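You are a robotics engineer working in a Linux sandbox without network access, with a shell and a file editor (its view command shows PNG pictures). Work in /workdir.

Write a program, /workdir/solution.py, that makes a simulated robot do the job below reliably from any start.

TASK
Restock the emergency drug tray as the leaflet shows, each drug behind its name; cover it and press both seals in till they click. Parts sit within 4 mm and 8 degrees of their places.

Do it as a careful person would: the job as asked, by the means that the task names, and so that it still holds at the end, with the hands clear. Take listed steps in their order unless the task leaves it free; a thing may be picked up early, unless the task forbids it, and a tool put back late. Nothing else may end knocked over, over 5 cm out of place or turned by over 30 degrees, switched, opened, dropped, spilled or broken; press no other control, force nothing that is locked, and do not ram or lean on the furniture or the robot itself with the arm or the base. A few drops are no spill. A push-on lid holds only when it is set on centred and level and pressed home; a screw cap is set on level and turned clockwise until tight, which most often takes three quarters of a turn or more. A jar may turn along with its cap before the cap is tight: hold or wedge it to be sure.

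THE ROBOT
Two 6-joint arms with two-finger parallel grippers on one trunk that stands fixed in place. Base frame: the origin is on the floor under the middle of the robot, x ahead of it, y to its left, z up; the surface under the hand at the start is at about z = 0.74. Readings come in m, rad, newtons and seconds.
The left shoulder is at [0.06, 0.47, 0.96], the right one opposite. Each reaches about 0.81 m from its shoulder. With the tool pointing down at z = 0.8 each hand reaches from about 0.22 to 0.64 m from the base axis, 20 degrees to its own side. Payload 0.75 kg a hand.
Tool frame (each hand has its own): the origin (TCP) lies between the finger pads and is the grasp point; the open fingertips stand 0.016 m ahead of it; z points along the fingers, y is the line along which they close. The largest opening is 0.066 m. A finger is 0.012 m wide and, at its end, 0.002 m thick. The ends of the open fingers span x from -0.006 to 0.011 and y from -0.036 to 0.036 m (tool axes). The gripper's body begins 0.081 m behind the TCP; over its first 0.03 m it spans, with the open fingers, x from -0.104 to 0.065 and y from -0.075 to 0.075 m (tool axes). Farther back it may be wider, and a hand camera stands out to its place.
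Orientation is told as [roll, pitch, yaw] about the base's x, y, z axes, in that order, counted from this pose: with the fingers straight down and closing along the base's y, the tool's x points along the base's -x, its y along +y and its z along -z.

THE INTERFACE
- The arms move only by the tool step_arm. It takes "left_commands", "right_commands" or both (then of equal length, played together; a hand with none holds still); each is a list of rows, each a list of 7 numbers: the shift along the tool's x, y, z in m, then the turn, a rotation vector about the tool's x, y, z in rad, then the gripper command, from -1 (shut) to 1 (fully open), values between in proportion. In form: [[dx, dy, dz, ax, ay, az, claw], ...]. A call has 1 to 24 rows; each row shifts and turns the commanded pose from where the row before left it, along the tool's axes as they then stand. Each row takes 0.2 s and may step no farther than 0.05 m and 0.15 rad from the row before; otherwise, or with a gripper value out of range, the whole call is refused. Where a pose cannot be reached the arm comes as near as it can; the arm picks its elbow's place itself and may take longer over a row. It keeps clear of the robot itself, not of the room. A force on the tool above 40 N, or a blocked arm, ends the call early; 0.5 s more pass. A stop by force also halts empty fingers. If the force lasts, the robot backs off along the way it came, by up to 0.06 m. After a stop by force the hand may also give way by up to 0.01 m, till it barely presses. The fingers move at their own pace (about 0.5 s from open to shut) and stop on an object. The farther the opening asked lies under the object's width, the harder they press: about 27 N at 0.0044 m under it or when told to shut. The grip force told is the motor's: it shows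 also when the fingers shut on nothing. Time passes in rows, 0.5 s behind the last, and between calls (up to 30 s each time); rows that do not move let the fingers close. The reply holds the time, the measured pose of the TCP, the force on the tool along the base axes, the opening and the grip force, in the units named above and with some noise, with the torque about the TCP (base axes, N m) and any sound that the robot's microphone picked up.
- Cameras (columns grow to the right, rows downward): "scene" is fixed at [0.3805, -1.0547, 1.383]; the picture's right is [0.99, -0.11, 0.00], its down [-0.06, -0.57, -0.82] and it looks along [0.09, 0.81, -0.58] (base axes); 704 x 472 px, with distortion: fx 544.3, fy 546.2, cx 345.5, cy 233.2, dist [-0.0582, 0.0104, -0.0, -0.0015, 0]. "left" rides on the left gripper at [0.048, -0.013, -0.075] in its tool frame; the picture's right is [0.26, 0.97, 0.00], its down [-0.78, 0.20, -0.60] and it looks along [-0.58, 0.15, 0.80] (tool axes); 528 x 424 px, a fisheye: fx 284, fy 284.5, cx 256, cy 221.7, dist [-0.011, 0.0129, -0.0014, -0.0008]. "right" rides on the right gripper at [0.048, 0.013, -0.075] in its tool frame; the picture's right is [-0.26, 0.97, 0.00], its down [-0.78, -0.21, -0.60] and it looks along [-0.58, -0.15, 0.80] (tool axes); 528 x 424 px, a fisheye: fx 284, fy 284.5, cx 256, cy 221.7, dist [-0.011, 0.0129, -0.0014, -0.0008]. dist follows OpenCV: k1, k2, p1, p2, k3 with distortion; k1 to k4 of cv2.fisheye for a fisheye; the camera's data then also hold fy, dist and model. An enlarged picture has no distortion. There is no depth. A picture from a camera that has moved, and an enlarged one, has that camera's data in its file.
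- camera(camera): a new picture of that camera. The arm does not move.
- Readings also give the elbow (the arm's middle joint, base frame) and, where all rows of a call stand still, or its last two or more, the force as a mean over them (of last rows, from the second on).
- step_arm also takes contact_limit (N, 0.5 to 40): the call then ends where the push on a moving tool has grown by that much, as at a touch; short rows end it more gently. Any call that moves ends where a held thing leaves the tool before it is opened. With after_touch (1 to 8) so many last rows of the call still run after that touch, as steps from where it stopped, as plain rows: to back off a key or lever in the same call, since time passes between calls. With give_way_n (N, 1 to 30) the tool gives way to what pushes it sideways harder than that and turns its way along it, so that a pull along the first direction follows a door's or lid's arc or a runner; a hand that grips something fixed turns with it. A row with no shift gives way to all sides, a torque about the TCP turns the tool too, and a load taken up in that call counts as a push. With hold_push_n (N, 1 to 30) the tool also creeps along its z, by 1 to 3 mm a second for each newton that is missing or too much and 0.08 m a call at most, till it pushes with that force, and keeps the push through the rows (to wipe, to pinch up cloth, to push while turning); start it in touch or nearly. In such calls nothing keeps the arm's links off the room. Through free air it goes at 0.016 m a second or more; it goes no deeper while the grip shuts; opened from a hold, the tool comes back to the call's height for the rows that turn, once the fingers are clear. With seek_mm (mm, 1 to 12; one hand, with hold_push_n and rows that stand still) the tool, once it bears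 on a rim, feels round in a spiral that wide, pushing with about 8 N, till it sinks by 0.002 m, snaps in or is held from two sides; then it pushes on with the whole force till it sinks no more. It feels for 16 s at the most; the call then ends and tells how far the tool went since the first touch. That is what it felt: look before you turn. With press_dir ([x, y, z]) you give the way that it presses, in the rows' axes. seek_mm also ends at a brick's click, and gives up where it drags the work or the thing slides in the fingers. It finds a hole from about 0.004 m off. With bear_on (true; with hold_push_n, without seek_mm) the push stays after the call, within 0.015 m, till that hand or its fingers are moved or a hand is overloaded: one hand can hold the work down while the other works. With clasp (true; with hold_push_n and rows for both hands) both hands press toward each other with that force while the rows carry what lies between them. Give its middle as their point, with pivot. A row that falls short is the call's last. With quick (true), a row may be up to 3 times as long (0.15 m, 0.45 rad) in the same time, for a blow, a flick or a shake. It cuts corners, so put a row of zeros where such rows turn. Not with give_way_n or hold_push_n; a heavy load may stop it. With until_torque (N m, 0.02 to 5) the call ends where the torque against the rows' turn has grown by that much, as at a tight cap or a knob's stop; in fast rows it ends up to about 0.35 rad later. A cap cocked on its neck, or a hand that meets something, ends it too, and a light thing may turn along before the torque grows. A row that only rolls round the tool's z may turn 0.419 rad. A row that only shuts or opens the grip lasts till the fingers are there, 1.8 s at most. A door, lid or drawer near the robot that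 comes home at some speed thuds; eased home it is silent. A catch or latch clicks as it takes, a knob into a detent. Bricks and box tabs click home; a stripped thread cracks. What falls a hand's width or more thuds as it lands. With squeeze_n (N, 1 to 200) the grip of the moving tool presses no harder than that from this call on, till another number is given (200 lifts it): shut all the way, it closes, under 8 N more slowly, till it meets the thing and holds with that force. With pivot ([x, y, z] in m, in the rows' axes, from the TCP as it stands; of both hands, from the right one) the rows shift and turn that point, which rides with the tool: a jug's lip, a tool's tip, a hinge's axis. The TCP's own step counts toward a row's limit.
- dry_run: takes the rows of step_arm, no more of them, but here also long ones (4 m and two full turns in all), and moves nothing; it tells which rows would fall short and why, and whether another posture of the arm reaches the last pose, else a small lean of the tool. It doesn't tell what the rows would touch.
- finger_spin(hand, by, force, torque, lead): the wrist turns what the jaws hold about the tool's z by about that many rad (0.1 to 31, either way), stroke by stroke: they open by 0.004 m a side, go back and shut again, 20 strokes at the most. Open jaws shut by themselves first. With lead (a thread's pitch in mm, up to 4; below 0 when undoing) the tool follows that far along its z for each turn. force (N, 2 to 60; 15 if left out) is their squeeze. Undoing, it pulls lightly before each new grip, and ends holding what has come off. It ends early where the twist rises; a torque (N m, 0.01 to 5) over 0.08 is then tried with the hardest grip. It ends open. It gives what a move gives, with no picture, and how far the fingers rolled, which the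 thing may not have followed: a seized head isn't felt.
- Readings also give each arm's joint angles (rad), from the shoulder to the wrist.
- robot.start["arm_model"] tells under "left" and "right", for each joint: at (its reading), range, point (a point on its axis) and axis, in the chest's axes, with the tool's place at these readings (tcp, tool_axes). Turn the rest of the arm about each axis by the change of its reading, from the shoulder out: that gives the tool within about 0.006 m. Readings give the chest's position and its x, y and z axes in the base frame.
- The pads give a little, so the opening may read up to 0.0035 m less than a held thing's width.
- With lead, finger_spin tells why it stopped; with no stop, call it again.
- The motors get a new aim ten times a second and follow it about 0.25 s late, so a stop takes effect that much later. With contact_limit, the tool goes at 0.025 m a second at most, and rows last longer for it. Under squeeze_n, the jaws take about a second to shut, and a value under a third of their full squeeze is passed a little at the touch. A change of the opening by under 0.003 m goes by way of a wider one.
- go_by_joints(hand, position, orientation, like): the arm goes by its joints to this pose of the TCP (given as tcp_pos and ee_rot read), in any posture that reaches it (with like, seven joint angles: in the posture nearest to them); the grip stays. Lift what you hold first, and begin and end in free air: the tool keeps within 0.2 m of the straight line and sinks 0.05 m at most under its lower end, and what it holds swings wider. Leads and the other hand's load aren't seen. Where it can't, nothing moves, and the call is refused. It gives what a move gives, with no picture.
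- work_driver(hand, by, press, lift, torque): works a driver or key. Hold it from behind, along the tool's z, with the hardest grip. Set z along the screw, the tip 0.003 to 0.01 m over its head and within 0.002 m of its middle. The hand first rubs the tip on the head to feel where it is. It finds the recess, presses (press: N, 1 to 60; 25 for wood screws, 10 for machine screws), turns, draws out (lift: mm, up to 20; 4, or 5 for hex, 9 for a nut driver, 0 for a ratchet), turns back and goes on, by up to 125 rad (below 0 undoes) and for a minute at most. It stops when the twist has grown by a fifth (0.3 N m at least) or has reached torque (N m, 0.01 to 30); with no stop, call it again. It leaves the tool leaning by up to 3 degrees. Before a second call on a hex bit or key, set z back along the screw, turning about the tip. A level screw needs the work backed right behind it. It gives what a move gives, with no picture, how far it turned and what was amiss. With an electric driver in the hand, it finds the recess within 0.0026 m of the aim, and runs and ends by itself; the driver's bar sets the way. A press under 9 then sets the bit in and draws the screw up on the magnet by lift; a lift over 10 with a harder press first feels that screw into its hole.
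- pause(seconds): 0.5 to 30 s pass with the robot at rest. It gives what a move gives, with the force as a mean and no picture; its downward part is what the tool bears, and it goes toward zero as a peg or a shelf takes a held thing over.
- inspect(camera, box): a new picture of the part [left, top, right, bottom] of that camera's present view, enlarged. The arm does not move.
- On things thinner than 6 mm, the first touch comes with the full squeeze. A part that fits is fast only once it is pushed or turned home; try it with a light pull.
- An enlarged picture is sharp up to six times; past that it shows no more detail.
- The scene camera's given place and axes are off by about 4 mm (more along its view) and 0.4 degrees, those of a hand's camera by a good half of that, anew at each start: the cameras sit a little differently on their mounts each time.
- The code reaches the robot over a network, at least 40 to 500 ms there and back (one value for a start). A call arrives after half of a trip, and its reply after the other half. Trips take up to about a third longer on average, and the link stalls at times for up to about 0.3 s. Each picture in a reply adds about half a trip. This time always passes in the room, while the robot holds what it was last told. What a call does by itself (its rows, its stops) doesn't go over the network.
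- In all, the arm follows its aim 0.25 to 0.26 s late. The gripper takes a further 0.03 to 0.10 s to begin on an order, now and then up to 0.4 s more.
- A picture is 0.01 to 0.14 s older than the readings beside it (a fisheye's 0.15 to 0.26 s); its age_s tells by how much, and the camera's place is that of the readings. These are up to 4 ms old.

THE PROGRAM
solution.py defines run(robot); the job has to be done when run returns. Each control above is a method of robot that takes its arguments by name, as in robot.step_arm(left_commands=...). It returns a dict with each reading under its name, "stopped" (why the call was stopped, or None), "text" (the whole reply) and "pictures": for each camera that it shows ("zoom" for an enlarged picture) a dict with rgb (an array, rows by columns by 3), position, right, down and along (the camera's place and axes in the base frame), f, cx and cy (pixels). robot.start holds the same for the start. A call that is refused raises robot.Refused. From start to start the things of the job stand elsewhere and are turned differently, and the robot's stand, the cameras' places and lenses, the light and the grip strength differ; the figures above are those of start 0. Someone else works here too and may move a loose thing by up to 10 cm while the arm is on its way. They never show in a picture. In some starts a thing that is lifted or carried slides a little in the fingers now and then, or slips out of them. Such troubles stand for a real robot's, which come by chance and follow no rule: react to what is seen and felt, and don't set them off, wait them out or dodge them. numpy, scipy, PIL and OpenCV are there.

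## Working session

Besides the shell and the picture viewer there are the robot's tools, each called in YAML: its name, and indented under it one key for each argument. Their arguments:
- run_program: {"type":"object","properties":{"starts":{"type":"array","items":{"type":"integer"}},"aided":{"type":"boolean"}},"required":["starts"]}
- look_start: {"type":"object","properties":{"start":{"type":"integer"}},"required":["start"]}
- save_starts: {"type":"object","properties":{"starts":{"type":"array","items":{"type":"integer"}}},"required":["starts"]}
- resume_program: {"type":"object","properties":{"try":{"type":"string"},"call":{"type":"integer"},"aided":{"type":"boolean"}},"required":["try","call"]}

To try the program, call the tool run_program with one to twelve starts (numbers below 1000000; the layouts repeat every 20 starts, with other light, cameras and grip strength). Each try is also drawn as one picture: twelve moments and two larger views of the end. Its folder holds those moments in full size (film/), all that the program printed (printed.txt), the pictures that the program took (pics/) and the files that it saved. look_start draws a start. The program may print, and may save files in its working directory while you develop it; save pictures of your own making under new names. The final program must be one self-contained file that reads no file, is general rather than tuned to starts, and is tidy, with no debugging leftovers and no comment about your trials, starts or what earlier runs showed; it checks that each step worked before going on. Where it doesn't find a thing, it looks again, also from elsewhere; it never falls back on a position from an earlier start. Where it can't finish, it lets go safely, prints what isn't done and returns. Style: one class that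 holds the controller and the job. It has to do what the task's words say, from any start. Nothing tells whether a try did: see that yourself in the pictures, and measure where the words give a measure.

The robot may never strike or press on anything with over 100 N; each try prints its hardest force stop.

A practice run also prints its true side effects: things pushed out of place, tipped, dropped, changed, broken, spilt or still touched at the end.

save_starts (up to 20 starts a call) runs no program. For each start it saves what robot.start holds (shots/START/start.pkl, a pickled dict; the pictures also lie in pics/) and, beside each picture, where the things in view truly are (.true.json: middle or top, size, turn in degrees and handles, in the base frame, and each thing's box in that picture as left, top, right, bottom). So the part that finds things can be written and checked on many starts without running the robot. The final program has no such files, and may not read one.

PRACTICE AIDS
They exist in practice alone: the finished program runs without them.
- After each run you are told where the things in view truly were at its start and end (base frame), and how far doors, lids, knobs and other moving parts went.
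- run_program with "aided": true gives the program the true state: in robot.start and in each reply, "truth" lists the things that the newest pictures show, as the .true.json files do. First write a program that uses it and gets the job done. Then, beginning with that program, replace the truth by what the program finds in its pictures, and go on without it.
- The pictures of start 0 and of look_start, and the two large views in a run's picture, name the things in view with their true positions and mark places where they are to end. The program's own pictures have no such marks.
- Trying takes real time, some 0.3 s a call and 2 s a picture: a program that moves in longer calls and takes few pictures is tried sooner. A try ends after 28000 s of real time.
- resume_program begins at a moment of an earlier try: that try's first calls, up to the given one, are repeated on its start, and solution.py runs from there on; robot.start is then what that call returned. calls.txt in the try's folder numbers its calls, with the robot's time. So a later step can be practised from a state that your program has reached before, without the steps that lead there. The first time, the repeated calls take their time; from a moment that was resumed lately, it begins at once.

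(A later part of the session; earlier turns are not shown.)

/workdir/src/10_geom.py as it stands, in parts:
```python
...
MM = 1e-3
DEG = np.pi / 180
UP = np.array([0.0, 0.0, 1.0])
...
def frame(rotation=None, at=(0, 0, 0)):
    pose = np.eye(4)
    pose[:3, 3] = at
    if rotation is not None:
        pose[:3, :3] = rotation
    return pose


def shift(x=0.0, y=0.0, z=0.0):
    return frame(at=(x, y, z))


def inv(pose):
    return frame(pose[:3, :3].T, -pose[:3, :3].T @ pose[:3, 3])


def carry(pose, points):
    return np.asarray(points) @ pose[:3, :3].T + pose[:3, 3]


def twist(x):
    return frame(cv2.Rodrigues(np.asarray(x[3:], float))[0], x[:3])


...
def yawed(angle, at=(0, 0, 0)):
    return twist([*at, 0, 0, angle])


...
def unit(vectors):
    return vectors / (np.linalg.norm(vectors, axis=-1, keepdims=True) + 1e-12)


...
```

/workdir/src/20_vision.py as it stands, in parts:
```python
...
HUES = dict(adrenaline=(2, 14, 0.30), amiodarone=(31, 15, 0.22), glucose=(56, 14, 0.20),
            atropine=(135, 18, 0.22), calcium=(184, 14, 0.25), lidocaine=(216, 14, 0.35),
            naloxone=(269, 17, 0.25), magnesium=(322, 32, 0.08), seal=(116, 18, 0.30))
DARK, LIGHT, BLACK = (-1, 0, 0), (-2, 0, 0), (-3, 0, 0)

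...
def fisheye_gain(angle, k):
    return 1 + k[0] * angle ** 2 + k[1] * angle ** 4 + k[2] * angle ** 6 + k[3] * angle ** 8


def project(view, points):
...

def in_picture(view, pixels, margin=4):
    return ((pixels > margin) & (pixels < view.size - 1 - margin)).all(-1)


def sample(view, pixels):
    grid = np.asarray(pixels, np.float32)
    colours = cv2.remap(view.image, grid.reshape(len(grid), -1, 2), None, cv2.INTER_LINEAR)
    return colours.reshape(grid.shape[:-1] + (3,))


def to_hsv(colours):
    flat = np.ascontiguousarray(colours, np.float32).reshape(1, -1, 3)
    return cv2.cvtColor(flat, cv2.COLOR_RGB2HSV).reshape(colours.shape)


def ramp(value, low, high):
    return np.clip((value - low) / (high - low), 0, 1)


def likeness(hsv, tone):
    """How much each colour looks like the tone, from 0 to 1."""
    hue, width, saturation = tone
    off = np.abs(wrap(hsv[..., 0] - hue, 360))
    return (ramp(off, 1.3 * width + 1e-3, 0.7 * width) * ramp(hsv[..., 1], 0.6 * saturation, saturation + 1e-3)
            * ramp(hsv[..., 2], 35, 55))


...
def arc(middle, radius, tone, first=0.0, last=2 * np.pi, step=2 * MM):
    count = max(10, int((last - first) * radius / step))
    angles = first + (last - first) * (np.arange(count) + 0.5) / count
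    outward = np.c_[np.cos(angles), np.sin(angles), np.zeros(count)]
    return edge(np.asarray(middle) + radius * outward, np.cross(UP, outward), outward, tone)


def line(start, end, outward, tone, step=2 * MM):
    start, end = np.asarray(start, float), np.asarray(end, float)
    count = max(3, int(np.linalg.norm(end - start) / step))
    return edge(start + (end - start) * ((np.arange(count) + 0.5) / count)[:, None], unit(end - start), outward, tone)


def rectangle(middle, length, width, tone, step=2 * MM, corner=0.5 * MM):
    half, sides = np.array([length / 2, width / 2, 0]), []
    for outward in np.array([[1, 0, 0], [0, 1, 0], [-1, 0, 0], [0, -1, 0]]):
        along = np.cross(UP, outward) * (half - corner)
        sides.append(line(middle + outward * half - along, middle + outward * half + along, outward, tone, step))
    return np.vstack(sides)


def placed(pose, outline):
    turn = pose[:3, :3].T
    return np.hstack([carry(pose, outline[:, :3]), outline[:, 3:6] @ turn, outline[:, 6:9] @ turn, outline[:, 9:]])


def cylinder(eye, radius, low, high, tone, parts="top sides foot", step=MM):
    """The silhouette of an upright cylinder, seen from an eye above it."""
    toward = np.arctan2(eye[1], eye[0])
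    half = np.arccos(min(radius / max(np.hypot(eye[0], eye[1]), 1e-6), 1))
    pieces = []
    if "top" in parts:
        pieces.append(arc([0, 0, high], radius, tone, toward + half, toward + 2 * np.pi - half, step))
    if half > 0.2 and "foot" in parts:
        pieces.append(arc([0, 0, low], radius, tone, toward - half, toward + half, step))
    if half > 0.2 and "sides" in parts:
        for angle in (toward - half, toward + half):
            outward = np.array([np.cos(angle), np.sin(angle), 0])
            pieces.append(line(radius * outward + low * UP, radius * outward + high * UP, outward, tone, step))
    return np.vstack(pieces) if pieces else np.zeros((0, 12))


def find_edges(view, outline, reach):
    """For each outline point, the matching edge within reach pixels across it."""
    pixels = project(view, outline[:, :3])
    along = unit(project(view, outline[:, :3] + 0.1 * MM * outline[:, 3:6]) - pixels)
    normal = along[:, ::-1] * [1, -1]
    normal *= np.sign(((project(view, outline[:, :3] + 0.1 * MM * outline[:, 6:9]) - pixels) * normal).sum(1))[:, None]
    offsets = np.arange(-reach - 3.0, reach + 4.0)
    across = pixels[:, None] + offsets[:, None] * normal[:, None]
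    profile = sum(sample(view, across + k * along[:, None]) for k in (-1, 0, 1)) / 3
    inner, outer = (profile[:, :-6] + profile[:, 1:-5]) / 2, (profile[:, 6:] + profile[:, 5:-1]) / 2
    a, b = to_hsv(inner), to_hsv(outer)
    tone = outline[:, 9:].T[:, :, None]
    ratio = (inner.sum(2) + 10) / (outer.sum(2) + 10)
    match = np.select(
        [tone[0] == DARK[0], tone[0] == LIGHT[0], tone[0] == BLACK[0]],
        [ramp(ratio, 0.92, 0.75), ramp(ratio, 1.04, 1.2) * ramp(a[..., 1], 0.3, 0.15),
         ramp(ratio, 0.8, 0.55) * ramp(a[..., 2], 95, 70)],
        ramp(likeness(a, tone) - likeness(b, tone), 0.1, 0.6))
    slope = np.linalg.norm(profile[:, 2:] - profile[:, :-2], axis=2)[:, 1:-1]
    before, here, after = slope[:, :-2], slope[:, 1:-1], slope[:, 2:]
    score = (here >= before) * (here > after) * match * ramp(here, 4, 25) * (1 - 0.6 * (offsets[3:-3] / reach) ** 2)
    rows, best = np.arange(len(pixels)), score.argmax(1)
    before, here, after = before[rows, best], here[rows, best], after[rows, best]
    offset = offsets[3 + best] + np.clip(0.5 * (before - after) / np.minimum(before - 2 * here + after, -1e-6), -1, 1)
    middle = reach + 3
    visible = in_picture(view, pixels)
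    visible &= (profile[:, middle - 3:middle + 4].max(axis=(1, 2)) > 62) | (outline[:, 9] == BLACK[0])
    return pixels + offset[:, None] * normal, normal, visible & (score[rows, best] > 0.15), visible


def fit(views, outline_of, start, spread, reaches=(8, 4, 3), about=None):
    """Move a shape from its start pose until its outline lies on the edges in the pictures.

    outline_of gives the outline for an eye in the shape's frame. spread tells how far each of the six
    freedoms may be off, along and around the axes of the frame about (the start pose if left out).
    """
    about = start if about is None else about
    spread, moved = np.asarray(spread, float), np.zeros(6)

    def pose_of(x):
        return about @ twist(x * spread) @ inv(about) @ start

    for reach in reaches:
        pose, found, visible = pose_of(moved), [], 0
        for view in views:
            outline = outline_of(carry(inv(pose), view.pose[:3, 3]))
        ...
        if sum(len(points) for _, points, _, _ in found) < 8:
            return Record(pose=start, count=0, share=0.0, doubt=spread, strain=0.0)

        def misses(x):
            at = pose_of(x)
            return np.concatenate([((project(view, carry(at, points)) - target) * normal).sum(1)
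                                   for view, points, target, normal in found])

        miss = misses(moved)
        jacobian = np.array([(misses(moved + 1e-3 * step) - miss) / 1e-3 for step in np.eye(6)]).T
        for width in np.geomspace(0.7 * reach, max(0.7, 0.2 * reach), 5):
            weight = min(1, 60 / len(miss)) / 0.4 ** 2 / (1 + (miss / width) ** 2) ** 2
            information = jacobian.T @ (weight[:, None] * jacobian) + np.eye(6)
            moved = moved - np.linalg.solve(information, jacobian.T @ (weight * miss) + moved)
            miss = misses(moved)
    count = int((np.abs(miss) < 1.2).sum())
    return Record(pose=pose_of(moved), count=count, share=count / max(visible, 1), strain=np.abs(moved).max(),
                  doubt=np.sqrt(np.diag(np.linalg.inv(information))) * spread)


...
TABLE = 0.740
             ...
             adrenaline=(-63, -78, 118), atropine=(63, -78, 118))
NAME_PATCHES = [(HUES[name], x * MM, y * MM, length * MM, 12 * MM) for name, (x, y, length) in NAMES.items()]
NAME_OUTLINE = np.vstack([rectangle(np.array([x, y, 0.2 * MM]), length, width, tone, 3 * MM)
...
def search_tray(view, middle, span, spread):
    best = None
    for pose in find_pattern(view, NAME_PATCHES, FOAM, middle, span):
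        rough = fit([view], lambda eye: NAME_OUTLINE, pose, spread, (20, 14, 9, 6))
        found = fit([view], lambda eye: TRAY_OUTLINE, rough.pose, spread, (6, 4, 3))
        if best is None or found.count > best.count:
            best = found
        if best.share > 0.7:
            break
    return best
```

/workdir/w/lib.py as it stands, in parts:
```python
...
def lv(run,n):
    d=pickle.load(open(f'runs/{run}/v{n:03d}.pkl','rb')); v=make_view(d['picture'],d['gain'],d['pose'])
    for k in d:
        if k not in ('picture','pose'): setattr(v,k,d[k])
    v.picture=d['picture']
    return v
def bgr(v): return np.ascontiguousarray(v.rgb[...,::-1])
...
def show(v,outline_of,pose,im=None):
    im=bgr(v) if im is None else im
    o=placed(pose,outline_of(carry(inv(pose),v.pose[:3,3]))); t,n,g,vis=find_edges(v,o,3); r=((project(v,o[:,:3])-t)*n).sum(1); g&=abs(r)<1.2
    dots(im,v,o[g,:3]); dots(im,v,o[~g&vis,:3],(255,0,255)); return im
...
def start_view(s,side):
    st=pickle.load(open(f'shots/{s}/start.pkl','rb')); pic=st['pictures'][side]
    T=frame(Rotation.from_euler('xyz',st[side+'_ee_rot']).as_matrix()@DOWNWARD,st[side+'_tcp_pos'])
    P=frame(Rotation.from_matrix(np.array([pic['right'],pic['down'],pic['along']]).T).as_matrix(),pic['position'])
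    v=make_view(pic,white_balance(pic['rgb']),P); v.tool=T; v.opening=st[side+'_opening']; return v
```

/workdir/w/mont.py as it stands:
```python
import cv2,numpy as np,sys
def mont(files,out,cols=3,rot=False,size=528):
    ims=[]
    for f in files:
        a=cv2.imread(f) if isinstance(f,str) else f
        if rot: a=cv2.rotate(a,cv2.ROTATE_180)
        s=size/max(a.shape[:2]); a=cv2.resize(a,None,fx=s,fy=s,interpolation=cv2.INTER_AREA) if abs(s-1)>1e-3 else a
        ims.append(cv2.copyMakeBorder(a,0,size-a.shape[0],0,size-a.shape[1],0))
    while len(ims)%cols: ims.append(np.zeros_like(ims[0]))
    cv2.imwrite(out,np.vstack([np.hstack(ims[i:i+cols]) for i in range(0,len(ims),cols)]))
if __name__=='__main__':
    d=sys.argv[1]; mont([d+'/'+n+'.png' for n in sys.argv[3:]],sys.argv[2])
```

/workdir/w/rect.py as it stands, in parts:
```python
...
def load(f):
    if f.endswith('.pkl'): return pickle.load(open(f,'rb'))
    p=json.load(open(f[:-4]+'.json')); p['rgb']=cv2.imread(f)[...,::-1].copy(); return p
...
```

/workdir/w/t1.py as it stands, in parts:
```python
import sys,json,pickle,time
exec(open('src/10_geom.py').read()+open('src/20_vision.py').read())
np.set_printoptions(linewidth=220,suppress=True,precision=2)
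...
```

```bash
cd /workdir && python3 - <<'E'
s=open('src/20_vision.py').read()
a=s.index('def cylinder('); b=s.index('def find_edges')
s=s[:a]+'''def facing(eye, radius):
    """The bearing of an eye from an upright cylinder, and half the angle of the side that it sees."""
    return np.arctan2(eye[1], eye[0]), np.arccos(min(radius / max(np.hypot(eye[0], eye[1]), 1e-6), 1))


def cylinder(eye, radius, low, high, tone):
    """The silhouette of an upright cylinder."""
    toward, half = facing(eye, radius)
    pieces = []
    for height, way in ((high, 1), (low, -1)):
        if way * (eye[2] - height) > 0:
            pieces.append(arc([0, 0, height], radius, tone, toward + half, toward + 2 * np.pi - half, 1.5 * MM))
        elif half > 0.2:
            pieces.append(arc([0, 0, height], radius, tone, toward - half, toward + half, 1.5 * MM))
        else:
            continue
        pieces[-1][:, 8] = way
    for angle in (toward - half, toward + half) if half > 0.4 else ():
        outward = np.array([np.cos(angle), np.sin(angle), 0])
        pieces.append(line(radius * outward + low * UP, radius * outward + high * UP, outward, tone, 1.5 * MM))
    return np.vstack(pieces)


def band(eye, radius, low, high, tone):
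    """The two edges of a stripe round an upright cylinder, as far as they show clearly."""
    toward, half = facing(eye, radius)
    if np.hypot(eye[0], eye[1]) - radius < 0.25 * abs(eye[2] - low):
        return np.zeros((0, 12))
    pieces = [arc([0, 0, height], radius, tone, toward - 0.75 * half, toward + 0.75 * half, MM) for height in (low, high)]
    pieces[0][:, 6:9], pieces[1][:, 6:9] = -UP, UP
    return np.vstack(pieces)


def block(eye, low, high, tone):
    """The silhouette of a box between two corners."""
    corners, pieces = np.array([low, high], float), []
    for axis in range(3):
        a, b = (axis + 1) % 3, (axis + 2) % 3
        for i, j in ((0, 0), (0, 1), (1, 0), (1, 1)):
            ends = corners + np.outer([1, -1], np.eye(3)[axis]) * MM
            ends[:, a], ends[:, b] = corners[i, a], corners[j, b]
            first, second = np.eye(3)[a] * (2 * i - 1), np.eye(3)[b] * (2 * j - 1)
            if ((eye - ends[0]) @ first > 0) != ((eye - ends[0]) @ second > 0):
                pieces.append(line(*ends, unit(first + second), tone))
    return np.vstack(pieces)


'''+s[b:]
s=s.replace('''def in_picture(''','''def sight_line(view, pixel):
    flat = (np.asarray(pixel) - view.centre) / view.focal
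    if view.model == "fisheye":
        radius = np.linalg.norm(flat) + 1e-12
        flat = flat / radius * np.tan(min(radius / fisheye_gain(radius, view.dist), 1.5))
    return view.pose[:3, :3] @ unit(np.r_[flat, 1])


def in_picture(''')
s=s.replace('''def sample(view, pixels):
    grid = np.asarray(pixels, np.float32)
    colours = cv2.remap(view.image, grid.reshape(len(grid), -1, 2), None, cv2.INTER_LINEAR)
    return colours.reshape(grid.shape[:-1] + (3,))''','''def sample(image, pixels):
    grid = np.asarray(pixels, np.float32)
    values = cv2.remap(image, grid.reshape(len(grid), -1, 2), None, cv2.INTER_LINEAR)
    return values.reshape(grid.shape[:-1] + image.shape[2:])''')
s=s.replace('sample(view, ','sample(view.image, ')
open('src/20_vision.py','w').write(s)
E
cat > src/30_parts.py <<'E'


# ---------------------------------------------------------------- the cover
# Its frame lies in the middle of its top, x along the handle.

RED, PALE_RED = HUES["adrenaline"], (2, 20, 0.2)
BOARD = TABLE + 6 * MM
COVER_HEIGHT = 83 * MM
COVER_LUG = -55 * MM
COVER_SEAT = shift(z=59 * MM)
COVER_FLATS = np.vstack(
    [rectangle(np.array([0, y, 0]) * MM, 120 * MM, 24 * MM, LIGHT, 3 * MM) for y in (-60, 60)]
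    + [line([end * 165.5 * MM, -14 * MM, COVER_LUG], [end * 165.5 * MM, 14 * MM, COVER_LUG], [end, 0, 0], PALE_RED)
       for end in (-1, 1)]
    + [line([end * 140 * MM, side * 16 * MM, COVER_LUG], [end * 164 * MM, side * 16 * MM, COVER_LUG], [0, side, 0], PALE_RED)
       for end in (-1, 1) for side in (-1, 1)])


def cover_outline(eye):
    return np.vstack([COVER_FLATS, block(eye, np.array([-40, -7, 0]) * MM, np.array([40, 7, 26]) * MM, RED)])


# ---------------------------------------------------------------- the parts
# A drug's frame lies in the middle of its foot, z up and y away from its name. A seal's lies under its head.

def make_shape(length, width, height, grip, is_round=True, stripe=None, foot=0.0, stand=BOARD):
    return Record(length=length * MM, width=width * MM, height=height * MM, grip=grip * MM, is_round=is_round,
                  stripe=stripe and np.array(stripe) * MM, foot=foot * MM, stand=stand)


VIAL = make_shape(24, 24, 52, 32, stripe=(24.4, 33.3))
CARTON = make_shape(37.6, 25.4, 66, 46, is_round=False, stripe=(38.5, 66))
SHAPES = dict(adrenaline=VIAL, amiodarone=VIAL, atropine=VIAL, lidocaine=VIAL, naloxone=VIAL,
              calcium=CARTON, magnesium=CARTON, glucose=make_shape(42, 42, 73.3, 42, stripe=(35.5, 48.5)),
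              seal=make_shape(15.5, 15.5, 20, 12, foot=-22, stand=BOARD + 25 * MM))
CAP_RADIUS, CAP_HEIGHT = 10.77 * MM, 2.35 * MM


def outline_for(name):
    """A function that gives the part's outline for an eye in the part's frame."""
    shape, tone = SHAPES[name], HUES[name]
    half = np.array([shape.length, shape.width, 0]) / 2

    def seal(eye):
        return cylinder(eye, half[0], 0, shape.height, tone)

    def vial(eye):
        cap = cylinder(eye, CAP_RADIUS, shape.height - CAP_HEIGHT, shape.height, tone)
        return np.vstack([cap, band(eye, half[0] - 0.05 * MM, *shape.stripe, tone)])

    def carton(eye):
        outline = block(eye, -half + shape.stripe[0] * UP, half + shape.height * UP, tone)
        on_side = (outline[:, 2] < shape.stripe[0] + 0.1 * MM) & (np.abs(outline[:, 4]) > 0.5)
        return outline[~on_side]

    return seal if name == "seal" else vial if shape.is_round else carton


def standing_poses(name):
    shape = SHAPES[name]
    headings = [-90] if shape.is_round else range(-180, 0, 12)
    return [yawed(heading * DEG, (shape.stand - 2 * MM) * UP) for heading in headings]


def spot(view, name, stances):
    """Poses at which the picture may show this part, given the ways in which it may rest."""
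    like = likeness(to_hsv(view.image), HUES[name]).astype(np.float32)
    _, _, stats, middles = cv2.connectedComponentsWithStats((like > 0.5).astype(np.uint8))
    ticks = np.arange(-18, 19, 2) * MM
    steps = np.array([[x, y, 0] for x in ticks for y in ticks])
    eye, outline_of, found = view.pose[:3, 3], outline_for(name), []
    for area, middle in zip(stats[1:, cv2.CC_STAT_AREA], middles[1:]):
        way, best = sight_line(view, middle), (0.3, None)
        for stance in stances if way[2] < -0.3 else ():
            mark = carry(stance, (SHAPES[name].height - 6 * MM) * UP)
            distance = (mark[2] - eye[2]) / way[2]
            if not 40 < area * (distance / view.focal[0] / MM) ** 2 < 4000:
                break
            pose = frame(at=eye + distance * way - mark) @ stance
            outline = placed(pose, outline_of(carry(inv(pose), eye)))[::2]
            inside, outside = (sample(like, project(view, steps[:, None] + outline[:, :3] + gap * outline[:, 6:9]))
                               for gap in (-1.5 * MM, 1.5 * MM))
            scores = (inside * (1 - outside)).mean(1)
            if scores.max() > best[0]:
                best = scores.max(), frame(at=steps[scores.argmax()]) @ pose
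        if best[1] is not None:
            found.append(best)
    return [pose for _, pose in sorted(found, key=lambda entry: -entry[0])]


# ---------------------------------------------------------------- the gripper

TIP = 16.2 * MM
PAD = np.array([3.5, 0, 13]) * MM


def finger_edges(opening, side, back):
    """A finger's far inner and near outer edges, this far behind its tip."""
    return (np.array([-1.12 * MM - 0.347 * back, side * (opening / 2 + 0.1 * MM + 0.093 * back), TIP - back]),
            np.array([8.68 * MM + 0.207 * back, side * (opening / 2 + 2.28 * MM + 0.41 * back), TIP - back]))


def finger_outline(opening):
    pieces = []
    for side in (-1, 1):
        far, near = zip(*(finger_edges(opening, side, back * MM) for back in (0, 2, 40, 60)))
        pieces += [line(far[1], far[3], [-1, -side, 0], BLACK, 3 * MM), line(near[1], near[2], [1, side, 0], BLACK),
                   line(far[0] + [MM, 0, 0], far[0] + [9 * MM, 0, 0], [0, -side, 1], BLACK, MM)]
    return np.vstack(pieces)


def gripper_points(opening):
    """Points on the outside of the fingers, the camera and the gripper's body."""
    points = []
    for side in (-1, 1):
        for back in np.arange(0, 75, 5) * MM:
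            far, near = finger_edges(opening, side, back)
            near[0] += 7 * MM * (back > 57 * MM)
            points += [[x, y, near[2]] for x in np.linspace(far[0], near[0], 4) for y in (far[1], near[1])]
    camera = [[x, y, -75 + 0.77 * (x - 48)] for x in (32, 48, 64) for y in range(-36, 37, 12)]
    body = [[x, y, -81] for x in np.linspace(-104, 65, 10) for y in np.linspace(-75, 75, 9)]
    return np.vstack([points, np.array(camera + body) * MM])


# ---------------------------------------------------------------- solids

def solid(pose, length, width, low, high, is_round=False):
    radius = length / 2 * is_round
    return Record(back=inv(pose), half=np.array([length, width]) / 2 - radius, radius=radius, low=low, high=high)


def part_solids(part):
    shape = SHAPES[part.name]
    return [solid(part.pose, shape.length, shape.width, min(shape.foot, 0), shape.height, shape.is_round)]


def cover_solids(pose):
    return [solid(pose, 268 * MM, 188 * MM, -COVER_HEIGHT, 0), solid(pose, 80 * MM, 14 * MM, 0, 26 * MM),
            solid(pose, 332 * MM, 32 * MM, -COVER_HEIGHT, COVER_LUG)]


def clearance(points, solids):
    """The least distance from the points to the solids; below zero inside."""
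    least = np.inf
    for body in solids:
        local = carry(body.back, points)
        beside = np.abs(local[:, :2]) - body.half
        beside = np.linalg.norm(np.maximum(beside, 0), axis=1) + np.minimum(beside.max(1), 0) - body.radius
        beyond = np.maximum(local[:, 2] - body.high, body.low - local[:, 2])
        gaps = np.hypot(np.maximum(beside, 0), np.maximum(beyond, 0)) + np.minimum(np.maximum(beside, beyond), 0)
        least = min(least, gaps.min())
    return least
E
cat > w/t2.py <<'E'
exec(open('w/lib.py').read())
ims=[]
for n in (9,10,16,17):
    v=lv('006_start0',n); im=bgr(v); t=time.time(); out=[]
    for name in SHAPES:
        for p in spot(v,name,standing_poses(name)):
            f=fit([v],outline_for(name),p,[4e-3,4e-3,3e-3,1*DEG,1*DEG,0.001 if SHAPES[name].is_round else .2],(6,4,3))
            out.append(f"{name[:4]} {(f.pose[:3,3]*1e3).round()} {f.count} {f.share:.2f} {f.strain:.1f}"); show(v,outline_for(name),f.pose,im)
    print(n,round(time.time()-t,1),' | '.join(out)); ims.append(im)
mont(ims,'w/a.png',2)
E
python3 w/t2.py
```

```text
9 2.1 adre [431.  82. 745.] 89 0.87 1.8 | adre [377. -26. 742.] 86 0.84 2.9 | adre [322.  28. 742.] 69 0.69 1.4 | adre [431.  82. 745.] 89 0.87 1.8 | adre [377. -26. 743.] 83 0.81 2.4 | adre [ 538. -133.  742.] 26 0.25 0.7 | adre [ 533. -194.  745.] 18 0.17 0.6 | amio [430. 136. 746.] 84 0.82 1.7 | amio [430. 136. 746.] 83 0.81 1.7 | amio [322. -27. 740.] 84 0.82 2.8 | amio [322. -27. 740.] 82 0.80 2.7 | amio [ 930. -299.  745.] 34 0.33 0.6 | atro [322. 137. 739.] 50 1.00 1.6 | atro [377. 137. 746.] 49 0.98 0.7 | atro [432. -27. 744.] 83 0.81 0.6 | atro [432. -27. 743.] 91 0.88 0.8 | lido [322.  81. 740.] 26 0.52 1.4 | lido [ 341. -430.  746.] 21 0.24 0.6 | lido [301. 142. 740.] 15 0.30 1.3 | lido [313.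 113. 743.] 9 0.23 0.3 | lido [ 369. -424.  744.] 22 0.21 0.4 | nalo [377.  82. 741.] 42 0.84 0.9 | nalo [433.  28. 741.] 90 0.88 2.4 | nalo [433.  28. 741.] 90 0.88 2.4 | magn [568.  52. 746.] 59 0.86 1.8 | gluc [496.  52. 745.] 120 0.85 1.7 | gluc [496. 129. 744.] 93 0.74 2.4 | seal [566. -25. 767.] 57 1.00 0.8 | seal [497. -25. 766.] 57 1.00 1.1 | seal [319. 139. 772.] 26 0.45 2.0 | seal [379. 141. 770.] 31 0.53 0.4 | seal [435. -34. 770.] 22 0.39 0.5
10 2.2 adre [431.  82. 747.] 50 1.00 1.1 | adre [376. -25. 749.] 82 0.80 1.7 | adre [376. -25. 749.] 82 0.80 1.6 | amio [431. 136. 747.] 50 1.00 1.1 | amio [431. 136. 747.] 50 1.00 1.1 | amio [ 894. -307.  743.] 50 0.48 0.8 | amio [321. -27. 744.] 21 0.41 0.3 | amio [ 890. -311.  745.] 51 0.49 0.3 | amio [321. -27. 744.] 21 0.41 0.2 | amio [ 807. -274.  742.] 43 0.41 0.5 | atro [432. -26. 744.] 87 0.85 2.4 | atro [431. -26. 747.] 74 0.73 0.9 | atro [376. 136. 743.] 9 0.53 0.4 | lido [376.  26. 742.] 48 0.48 1.3 | lido [382. 110. 744.] 0 0.00 0.0 | lido [345.   9. 744.] 0 0.00 0.0 | lido [347.  10. 744.] 0 0.00 0.0 | lido [346.  10. 744.] 0 0.00 0.0 | lido [364.  57. 744.] 0 0.00 0.0 | nalo [431.  27. 737.] 81 0.79 3.5 | nalo [376.  81. 737.] 44 0.88 2.3 | nalo [431.  27. 737.] 81 0.79 3.5 | calc [567. 125. 747.] 78 0.97 1.1 | calc [849.  98. 742.] 47 0.68 0.7 | calc [910. 226. 746.] 28 0.64 0.9 | magn [566.  51. 746.] 65 0.94 0.8 | gluc [495. 127. 745.] 107 0.79 1.1 | gluc [496.  52. 744.] 92 0.67 1.1 | seal [495. -25. 766.] 55 0.96 1.0 | seal [563. -25. 767.] 57 1.00 0.6 | seal [432. -37. 767.] 17 0.30 0.8 | seal [378. 136. 770.] 15 0.62 1.1
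16 1.6 adre [377. -26. 743.] 92 0.90 1.7 | adre [322.  28. 742.] 92 0.89 1.6 | adre [431.  82. 744.] 98 0.94 2.5 | adre [322.  28. 742.] 91 0.90 1.4 | adre [432.  82. 744.] 99 0.95 2.5 | adre [377. -26. 743.] 92 0.90 1.8 | amio [322. -26. 747.] 50 1.00 1.0 | amio [322. -26. 747.] 50 1.00 1.0 | amio [432. 137. 743.] 97 0.93 2.0 | amio [432. 137. 744.] 95 0.91 1.8 | atro [321. 136. 745.] 87 0.88 0.8 | atro [377. 136. 744.] 78 0.81 1.8 | atro [377. 136. 744.] 77 0.81 1.8 | atro [436. -25. 739.] 87 0.85 1.5 | atro [433. -26. 741.] 90 0.88 3.0 | nalo [433.  29. 741.] 96 0.92 3.0 | nalo [433.  29. 741.] 96 0.92 2.9 | nalo [377.  83. 742.] 95 0.91 2.4 | nalo [377.  83. 742.] 95 0.91 2.4 | calc [567. 126. 746.] 69 1.00 0.7 | magn [568.  60. 744.] 51 0.74 1.7 | gluc [495.  52. 745.] 123 0.87 2.4 | gluc [496. 127. 744.] 132 0.91 2.5 | seal [497. -22. 767.] 57 1.00 0.8 | seal [564. -23. 770.] 54 0.95 0.4
17 1.5 adre [377. -26. 744.] 32 1.00 0.4 | adre [431.  82. 745.] 97 0.96 2.2 | adre [431.  82. 745.] 97 0.96 2.3 | adre [487. -96. 744.] 13 0.15 0.2 | amio [431. 136. 745.] 86 0.83 0.9 | amio [425. 115. 747.] 26 0.29 1.0 | atro [432. -26. 747.] 93 0.93 1.0 | atro [377. 136. 745.] 90 0.87 1.8 | atro [322. 135. 746.] 82 0.89 0.8 | atro [433. -26. 743.] 83 0.83 0.5 | nalo [377.  82. 745.] 80 0.78 1.0 | nalo [433.  29. 741.] 95 0.93 2.2 | nalo [432.  29. 741.] 94 0.92 2.2 | nalo [377.  82. 744.] 80 0.78 1.4 | calc [567. 126. 747.] 69 1.00 0.8 | magn [567.  52. 746.] 68 0.99 0.8 | gluc [495.  52. 744.] 117 0.82 2.5 | gluc [495. 126. 745.] 125 0.88 2.7 | seal [564. -22. 769.] 57 1.00 0.5 | seal [495. -22. 769.] 56 0.98 0.4 | seal [436. -19. 766.] 27 0.47 1.7
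```

```bash
cd /workdir && cat > w/t3.py <<'E'
exec(open('w/lib.py').read())
for s in range(20):
    v=start_view(s,'left'); hsv=to_hsv(v.image)
    T=json.load(open([f for f in glob.glob(f'shots/{s}/pics/*left*.true.json')][0]))['things']
    m=(abs(hsv[...,0]-212)<22)&(hsv[...,1]>.15)&(hsv[...,2]>50); m=cv2.erode(m.astype(np.uint8),np.ones((3,3)))>0
    cap=np.zeros_like(m)
    for t in T:
        if 'lido' in t['name'] and 'box' in t:
            l,tp,r,b=t['box']; cap[max(tp-3,0):b+3,max(l-3,0):r+3]=1
    B=hsv[m&~cap]; C=hsv[m&cap]; C=C[C[:,2]>np.percentile(C[:,2],75)] if len(C) else np.zeros((1,3))
    print(s,'board h',np.percentile(B[:,0],[5,50,95,99]).round(),'s',np.percentile(B[:,1],[5,50,95]),'v',np.percentile(B[:,2],[50,95]).round(),'cap',np.median(C,0))
E
python3 w/t3.py
```

```text
0 board h [206. 208. 209. 211.] s [0.27 0.31 0.36] v [115. 150.] cap [217.83   0.58 196.33]
1 board h [205. 207. 209. 210.] s [0.29 0.34 0.38] v [135. 157.] cap [215.49   0.6  228.87]
2 board h [205. 207. 209. 210.] s [0.28 0.33 0.37] v [120. 150.] cap [216.81   0.58 201.02]
3 board h [204. 206. 208. 210.] s [0.27 0.34 0.36] v [121. 151.] cap [216.65   0.59 215.43]
4 board h [206. 208. 209. 210.] s [0.28 0.33 0.37] v [102. 135.] cap [217.35   0.61 183.19]
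5 board h [205. 207. 209. 212.] s [0.28 0.34 0.39] v [118. 141.] cap [216.54   0.58 206.69]
6 board h [206. 207. 209. 210.] s [0.28 0.33 0.37] v [108. 139.] cap [217.56   0.59 197.31]
7 board h [205. 207. 209. 210.] s [0.26 0.31 0.36] v [142. 174.] cap [217.94   0.52 237.1 ]
8 board h [206. 208. 210. 210.] s [0.29 0.34 0.38] v [101. 126.] cap [217.37   0.59 169.6 ]
9 board h [205. 207. 209. 217.] s [0.3  0.36 0.39] v [ 95. 120.] cap [216.53   0.62 172.77]
10 board h [206. 208. 210. 211.] s [0.28 0.34 0.37] v [110. 138.] cap [217.31   0.58 200.88]
11 board h [206. 208. 210. 211.] s [0.27 0.32 0.36] v [155. 193.] cap [214.73   0.53 240.76]
12 board h [206. 208. 210. 211.] s [0.29 0.34 0.38] v [123. 161.] cap [217.78   0.53 215.54]
13 board h [206. 207. 209. 210.] s [0.28 0.34 0.37] v [118. 138.] cap [217.26   0.59 206.24]
14 board h [206. 207. 209. 210.] s [0.27 0.33 0.36] v [100. 137.] cap [217.5    0.61 186.29]
15 board h [205. 207. 208. 210.] s [0.27 0.33 0.37] v [132. 168.] cap [216.93   0.59 225.45]
16 board h [205. 207. 208. 210.] s [0.29 0.35 0.37] v [122. 159.] cap [216.66   0.63 199.67]
17 board h [206. 207. 209. 210.] s [0.26 0.32 0.36] v [118. 145.] cap [218.5    0.58 181.85]
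18 board h [205. 207. 210. 211.] s [0.27 0.32 0.36] v [102. 130.] cap [219.3    0.57 159.97]
19 board h [205. 206. 208. 211.] s [0.27 0.32 0.37] v [130. 158.] cap [216.82   0.57 228.42]
```

```bash
cd /workdir && python3 - <<'E'
s=open('src/20_vision.py').read()
a=s.index('HUES = '); b=s.index('DARK, LIGHT')
s=s[:a]+'''HUES = dict(adrenaline=(2, 14, 0.25), amiodarone=(31, 15, 0.18), glucose=(56, 14, 0.16),
            atropine=(135, 18, 0.18), calcium=(184, 14, 0.20), lidocaine=(221, 10, 0.37),
            naloxone=(269, 17, 0.20), magnesium=(322, 32, 0.07), seal=(116, 18, 0.25))
'''+s[b:]
s=s.replace('ramp(hsv[..., 1], 0.6 * saturation, saturation + 1e-3)','ramp(hsv[..., 1] - saturation, -0.04, 0.04)')
s=s.replace('NAME_PATCHES = [(HUES[name],','NAME_HUES = dict(HUES, lidocaine=(216, 14, 0.28))\nNAME_PATCHES = [(NAME_HUES[name],')
s=s.replace('''def fit(views, outline_of, start, spread, reaches=(8, 4, 3), about=None):
    """Move a shape from its start pose until its outline lies on the edges in the pictures.

    outline_of gives the outline for an eye in the shape's frame. spread tells how far each of the six
    freedoms may be off, along and around the axes of the frame about (the start pose if left out).
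    """''','''def fit(view, outline_of, start, spread, reaches=(8, 4, 3), about=None, screens=()):
    """Move a shape from its start pose until its outline lies on the edges in the picture.

    outline_of gives the outline for an eye in the shape's frame. spread tells how far each of the six
    freedoms may be off (mm and degrees), along and around the axes of the frame about, which is the start
    pose if left out. screens are solids that may hide a part of the outline.
    """''')
a=s.index('    spread, moved = np.asarray'); b=s.index('        miss = misses(moved)\n        jacobian')
s=s[:a]+'''    spread, moved, eye = np.asarray(spread) * np.repeat([MM, DEG], 3), np.zeros(6), view.pose[:3, 3]

    def pose_of(x):
        return about @ twist(x * spread) @ inv(about) @ start

    for reach in reaches:
        pose = pose_of(moved)
        outline = outline_of(carry(inv(pose), eye))
        points = carry(pose, outline[:, :3])
        target, normal, good, visible = find_edges(view, placed(pose, outline), reach)
        if screens:
            rays = points[:, None] + unit(eye - points)[:, None] * np.arange(4, 100, 4)[:, None] * MM
            visible &= gaps(rays, screens).min(1) > 0.5 * MM
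        good &= visible
        if good.sum() < 8:
            return Record(pose=start, count=0, share=0.0, doubt=spread, strain=0.0)

        def misses(x):
            return ((project(view, carry(pose_of(x), outline[good, :3])) - target[good]) * normal[good]).sum(1)

'''+s[b:]
s=s.replace('max(visible, 1)','visible.sum()').replace('fit([view],','fit(view,')
open('src/20_vision.py','w').write(s)
s=open('src/30_parts.py').read()
a=s.index('def clearance(')
s=s[:a]+'''def gaps(points, solids):
    """The distance from each point to the nearest of the solids; below zero inside."""
    least = np.full(points.shape[:-1], np.inf)
    for body in solids:
        local = carry(body.back, points)
        x, y = np.abs(local[..., 0]) - body.half[0], np.abs(local[..., 1]) - body.half[1]
        beside = np.hypot(np.maximum(x, 0), np.maximum(y, 0)) + np.minimum(np.maximum(x, y), 0) - body.radius
        beyond = np.maximum(local[..., 2] - body.high, body.low - local[..., 2])
        outside = np.hypot(np.maximum(beside, 0), np.maximum(beyond, 0))
        least = np.minimum(least, outside + np.minimum(np.maximum(beside, beyond), 0))
    return least
'''
s=s.replace('''def cover_solids(''','''def tray_solids(pose):
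    return [solid(pose, 260 * MM, 180 * MM, -34 * MM, 0), solid(pose, 332 * MM, 32 * MM, -34 * MM, 0),
            solid(pose, 276 * MM, 196 * MM, -34 * MM, -24 * MM)]


def cover_solids(''')
open('src/30_parts.py','w').write(s)
s=open('w/lib.py').read()
open('w/lib.py','w').write(s)
E
sed -n 1,30p runs/006_start0/calls.txt | cut -c1-200; python3 - <<'E'
import pickle
L=pickle.load(open('/workdir/runs/006_start0/log.pkl','rb'))
print(L[5].keys()); print(L[5]['text'])
st=pickle.load(open('/workdir/shots/0/start.pkl','rb')); print(st['arm_model']['right'])
E
```

```text
1 3.4 s step_arm
2 5.4 s step_arm
3 5.5 s inspect
4 8.0 s step_arm
5 8.1 s inspect
6 10.7 s step_arm
7 10.8 s inspect
8 13.9 s step_arm
9 14.0 s inspect
10 17.5 s step_arm
11 20.1 s step_arm
12 20.2 s camera
13 23.8 s step_arm
14 23.9 s inspect
15 27.1 s step_arm
16 27.1 s inspect
17 30.6 s step_arm
18 30.7 s inspect
19 32.3 s step_arm
20 32.4 s inspect
21 34.2 s step_arm
22 34.3 s inspect
23 36.1 s step_arm
24 36.2 s inspect
25 38.1 s step_arm
26 38.2 s inspect
27 40.8 s step_arm
28 42.8 s step_arm
29 42.9 s inspect
30 45.5 s step_arm
dict_keys(['stopped', 'text', 't', 'left_tcp_pos', 'left_ee_rot', 'left_contact_force', 'left_mean force', 'left_wrist_torque', 'left_opening', 'left_finger_force', 'left_joint angles', 'left_elbow', 'right_tcp_pos', 'right_ee_rot', 'right_contact_force', 'right_mean force', 'right_wrist_torque', 'right_opening', 'right_finger_force', 'right_joint angles', 'right_elbow', "right joints allow a turn about the tool's z of", 'chest position', 'chest axes', 'tag', 'left', 'right'])
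t: 13.9
left_tcp_pos: [0.3001, 0.2216, 1.0238]
left_ee_rot: [0.002, -0.112, -0.702]
left_contact_force: [2.8, -4.6, 0.7]
left_mean force: [2.86, -3.58, 0.72]
left_wrist_torque: [0.03, 0.01, 0.08]
left_opening: 0.066
left_finger_force: 0.2
left_joint angles: [0.812, -0.11, 0.0, 1.822, -0.016, 1.318, 0.112]
left_elbow: [0.0785, 0.4518, 1.2673]
right_tcp_pos: [0.4919, -0.302, 0.9445]
right_ee_rot: [0.096, -0.246, 1.082]
right_contact_force: [-8.2, -1.6, -0.9]
right_mean force: [-6.76, -2.4, -0.74]
right_wrist_torque: [-0.06, -0.12, -0.1]
right_opening: 0.0661
right_finger_force: 0.1
right_joint angles: [0.267, 0.332, 0.0, 1.531, 0.264, 1.19, -0.916]
right_elbow: [0.2081, -0.4299, 1.2225]
right joints allow a turn about the tool's z of: [3.84, -2.094]
chest position: [-0.0001, 0.0002, 0.9599]
chest axes: [[1.0, 0.0, 0.0], [0.0, 1.0, 0.0], [0.0, 0.0, 1.0]]
{'at': [0.70633, 0.11502, 0.0, 1.42716, 0.00227, 1.61757, 0.69918], 'range': [[-3.05433, 3.05433], [-1.81514, 1.22173], [0.0, 0.0], [0.03491, 3.10669], [-3.05433, 3.05433], [-1.8326, 2.19911], [-3.05433, 3.05433]], 'point': [[0.06, -0.47, -0.0481], [0.06, -0.47, 0.0], [0.06, -0.47, 0.0], [0.1312, -0.4093, 0.2912], [0.2833, -0.2795, 0.2969], [0.3593, -0.2146, 0.2997], [0.3577, -0.2157, 0.195]], 'axis': [[0.0, 0.0, 1.0], [-0.649, 0.7608, 0.0], [0.0, 0.0, 0.0], [-0.649, 0.7608, 0.0], [0.7605, 0.6487, 0.0285], [-0.6491, 0.7607, 0.0022], [-0.0154, -0.0102, -0.9998]], 'slides': [False, False, False, False, False, False, False], 'tcp': [0.3564, -0.2167, 0.1], 'tool_axes': [[-0.9999, -0.0063, 0.0146], [-0.0064, 0.9999, -0.0101], [-0.0146, -0.0102, -0.9998]]}
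```

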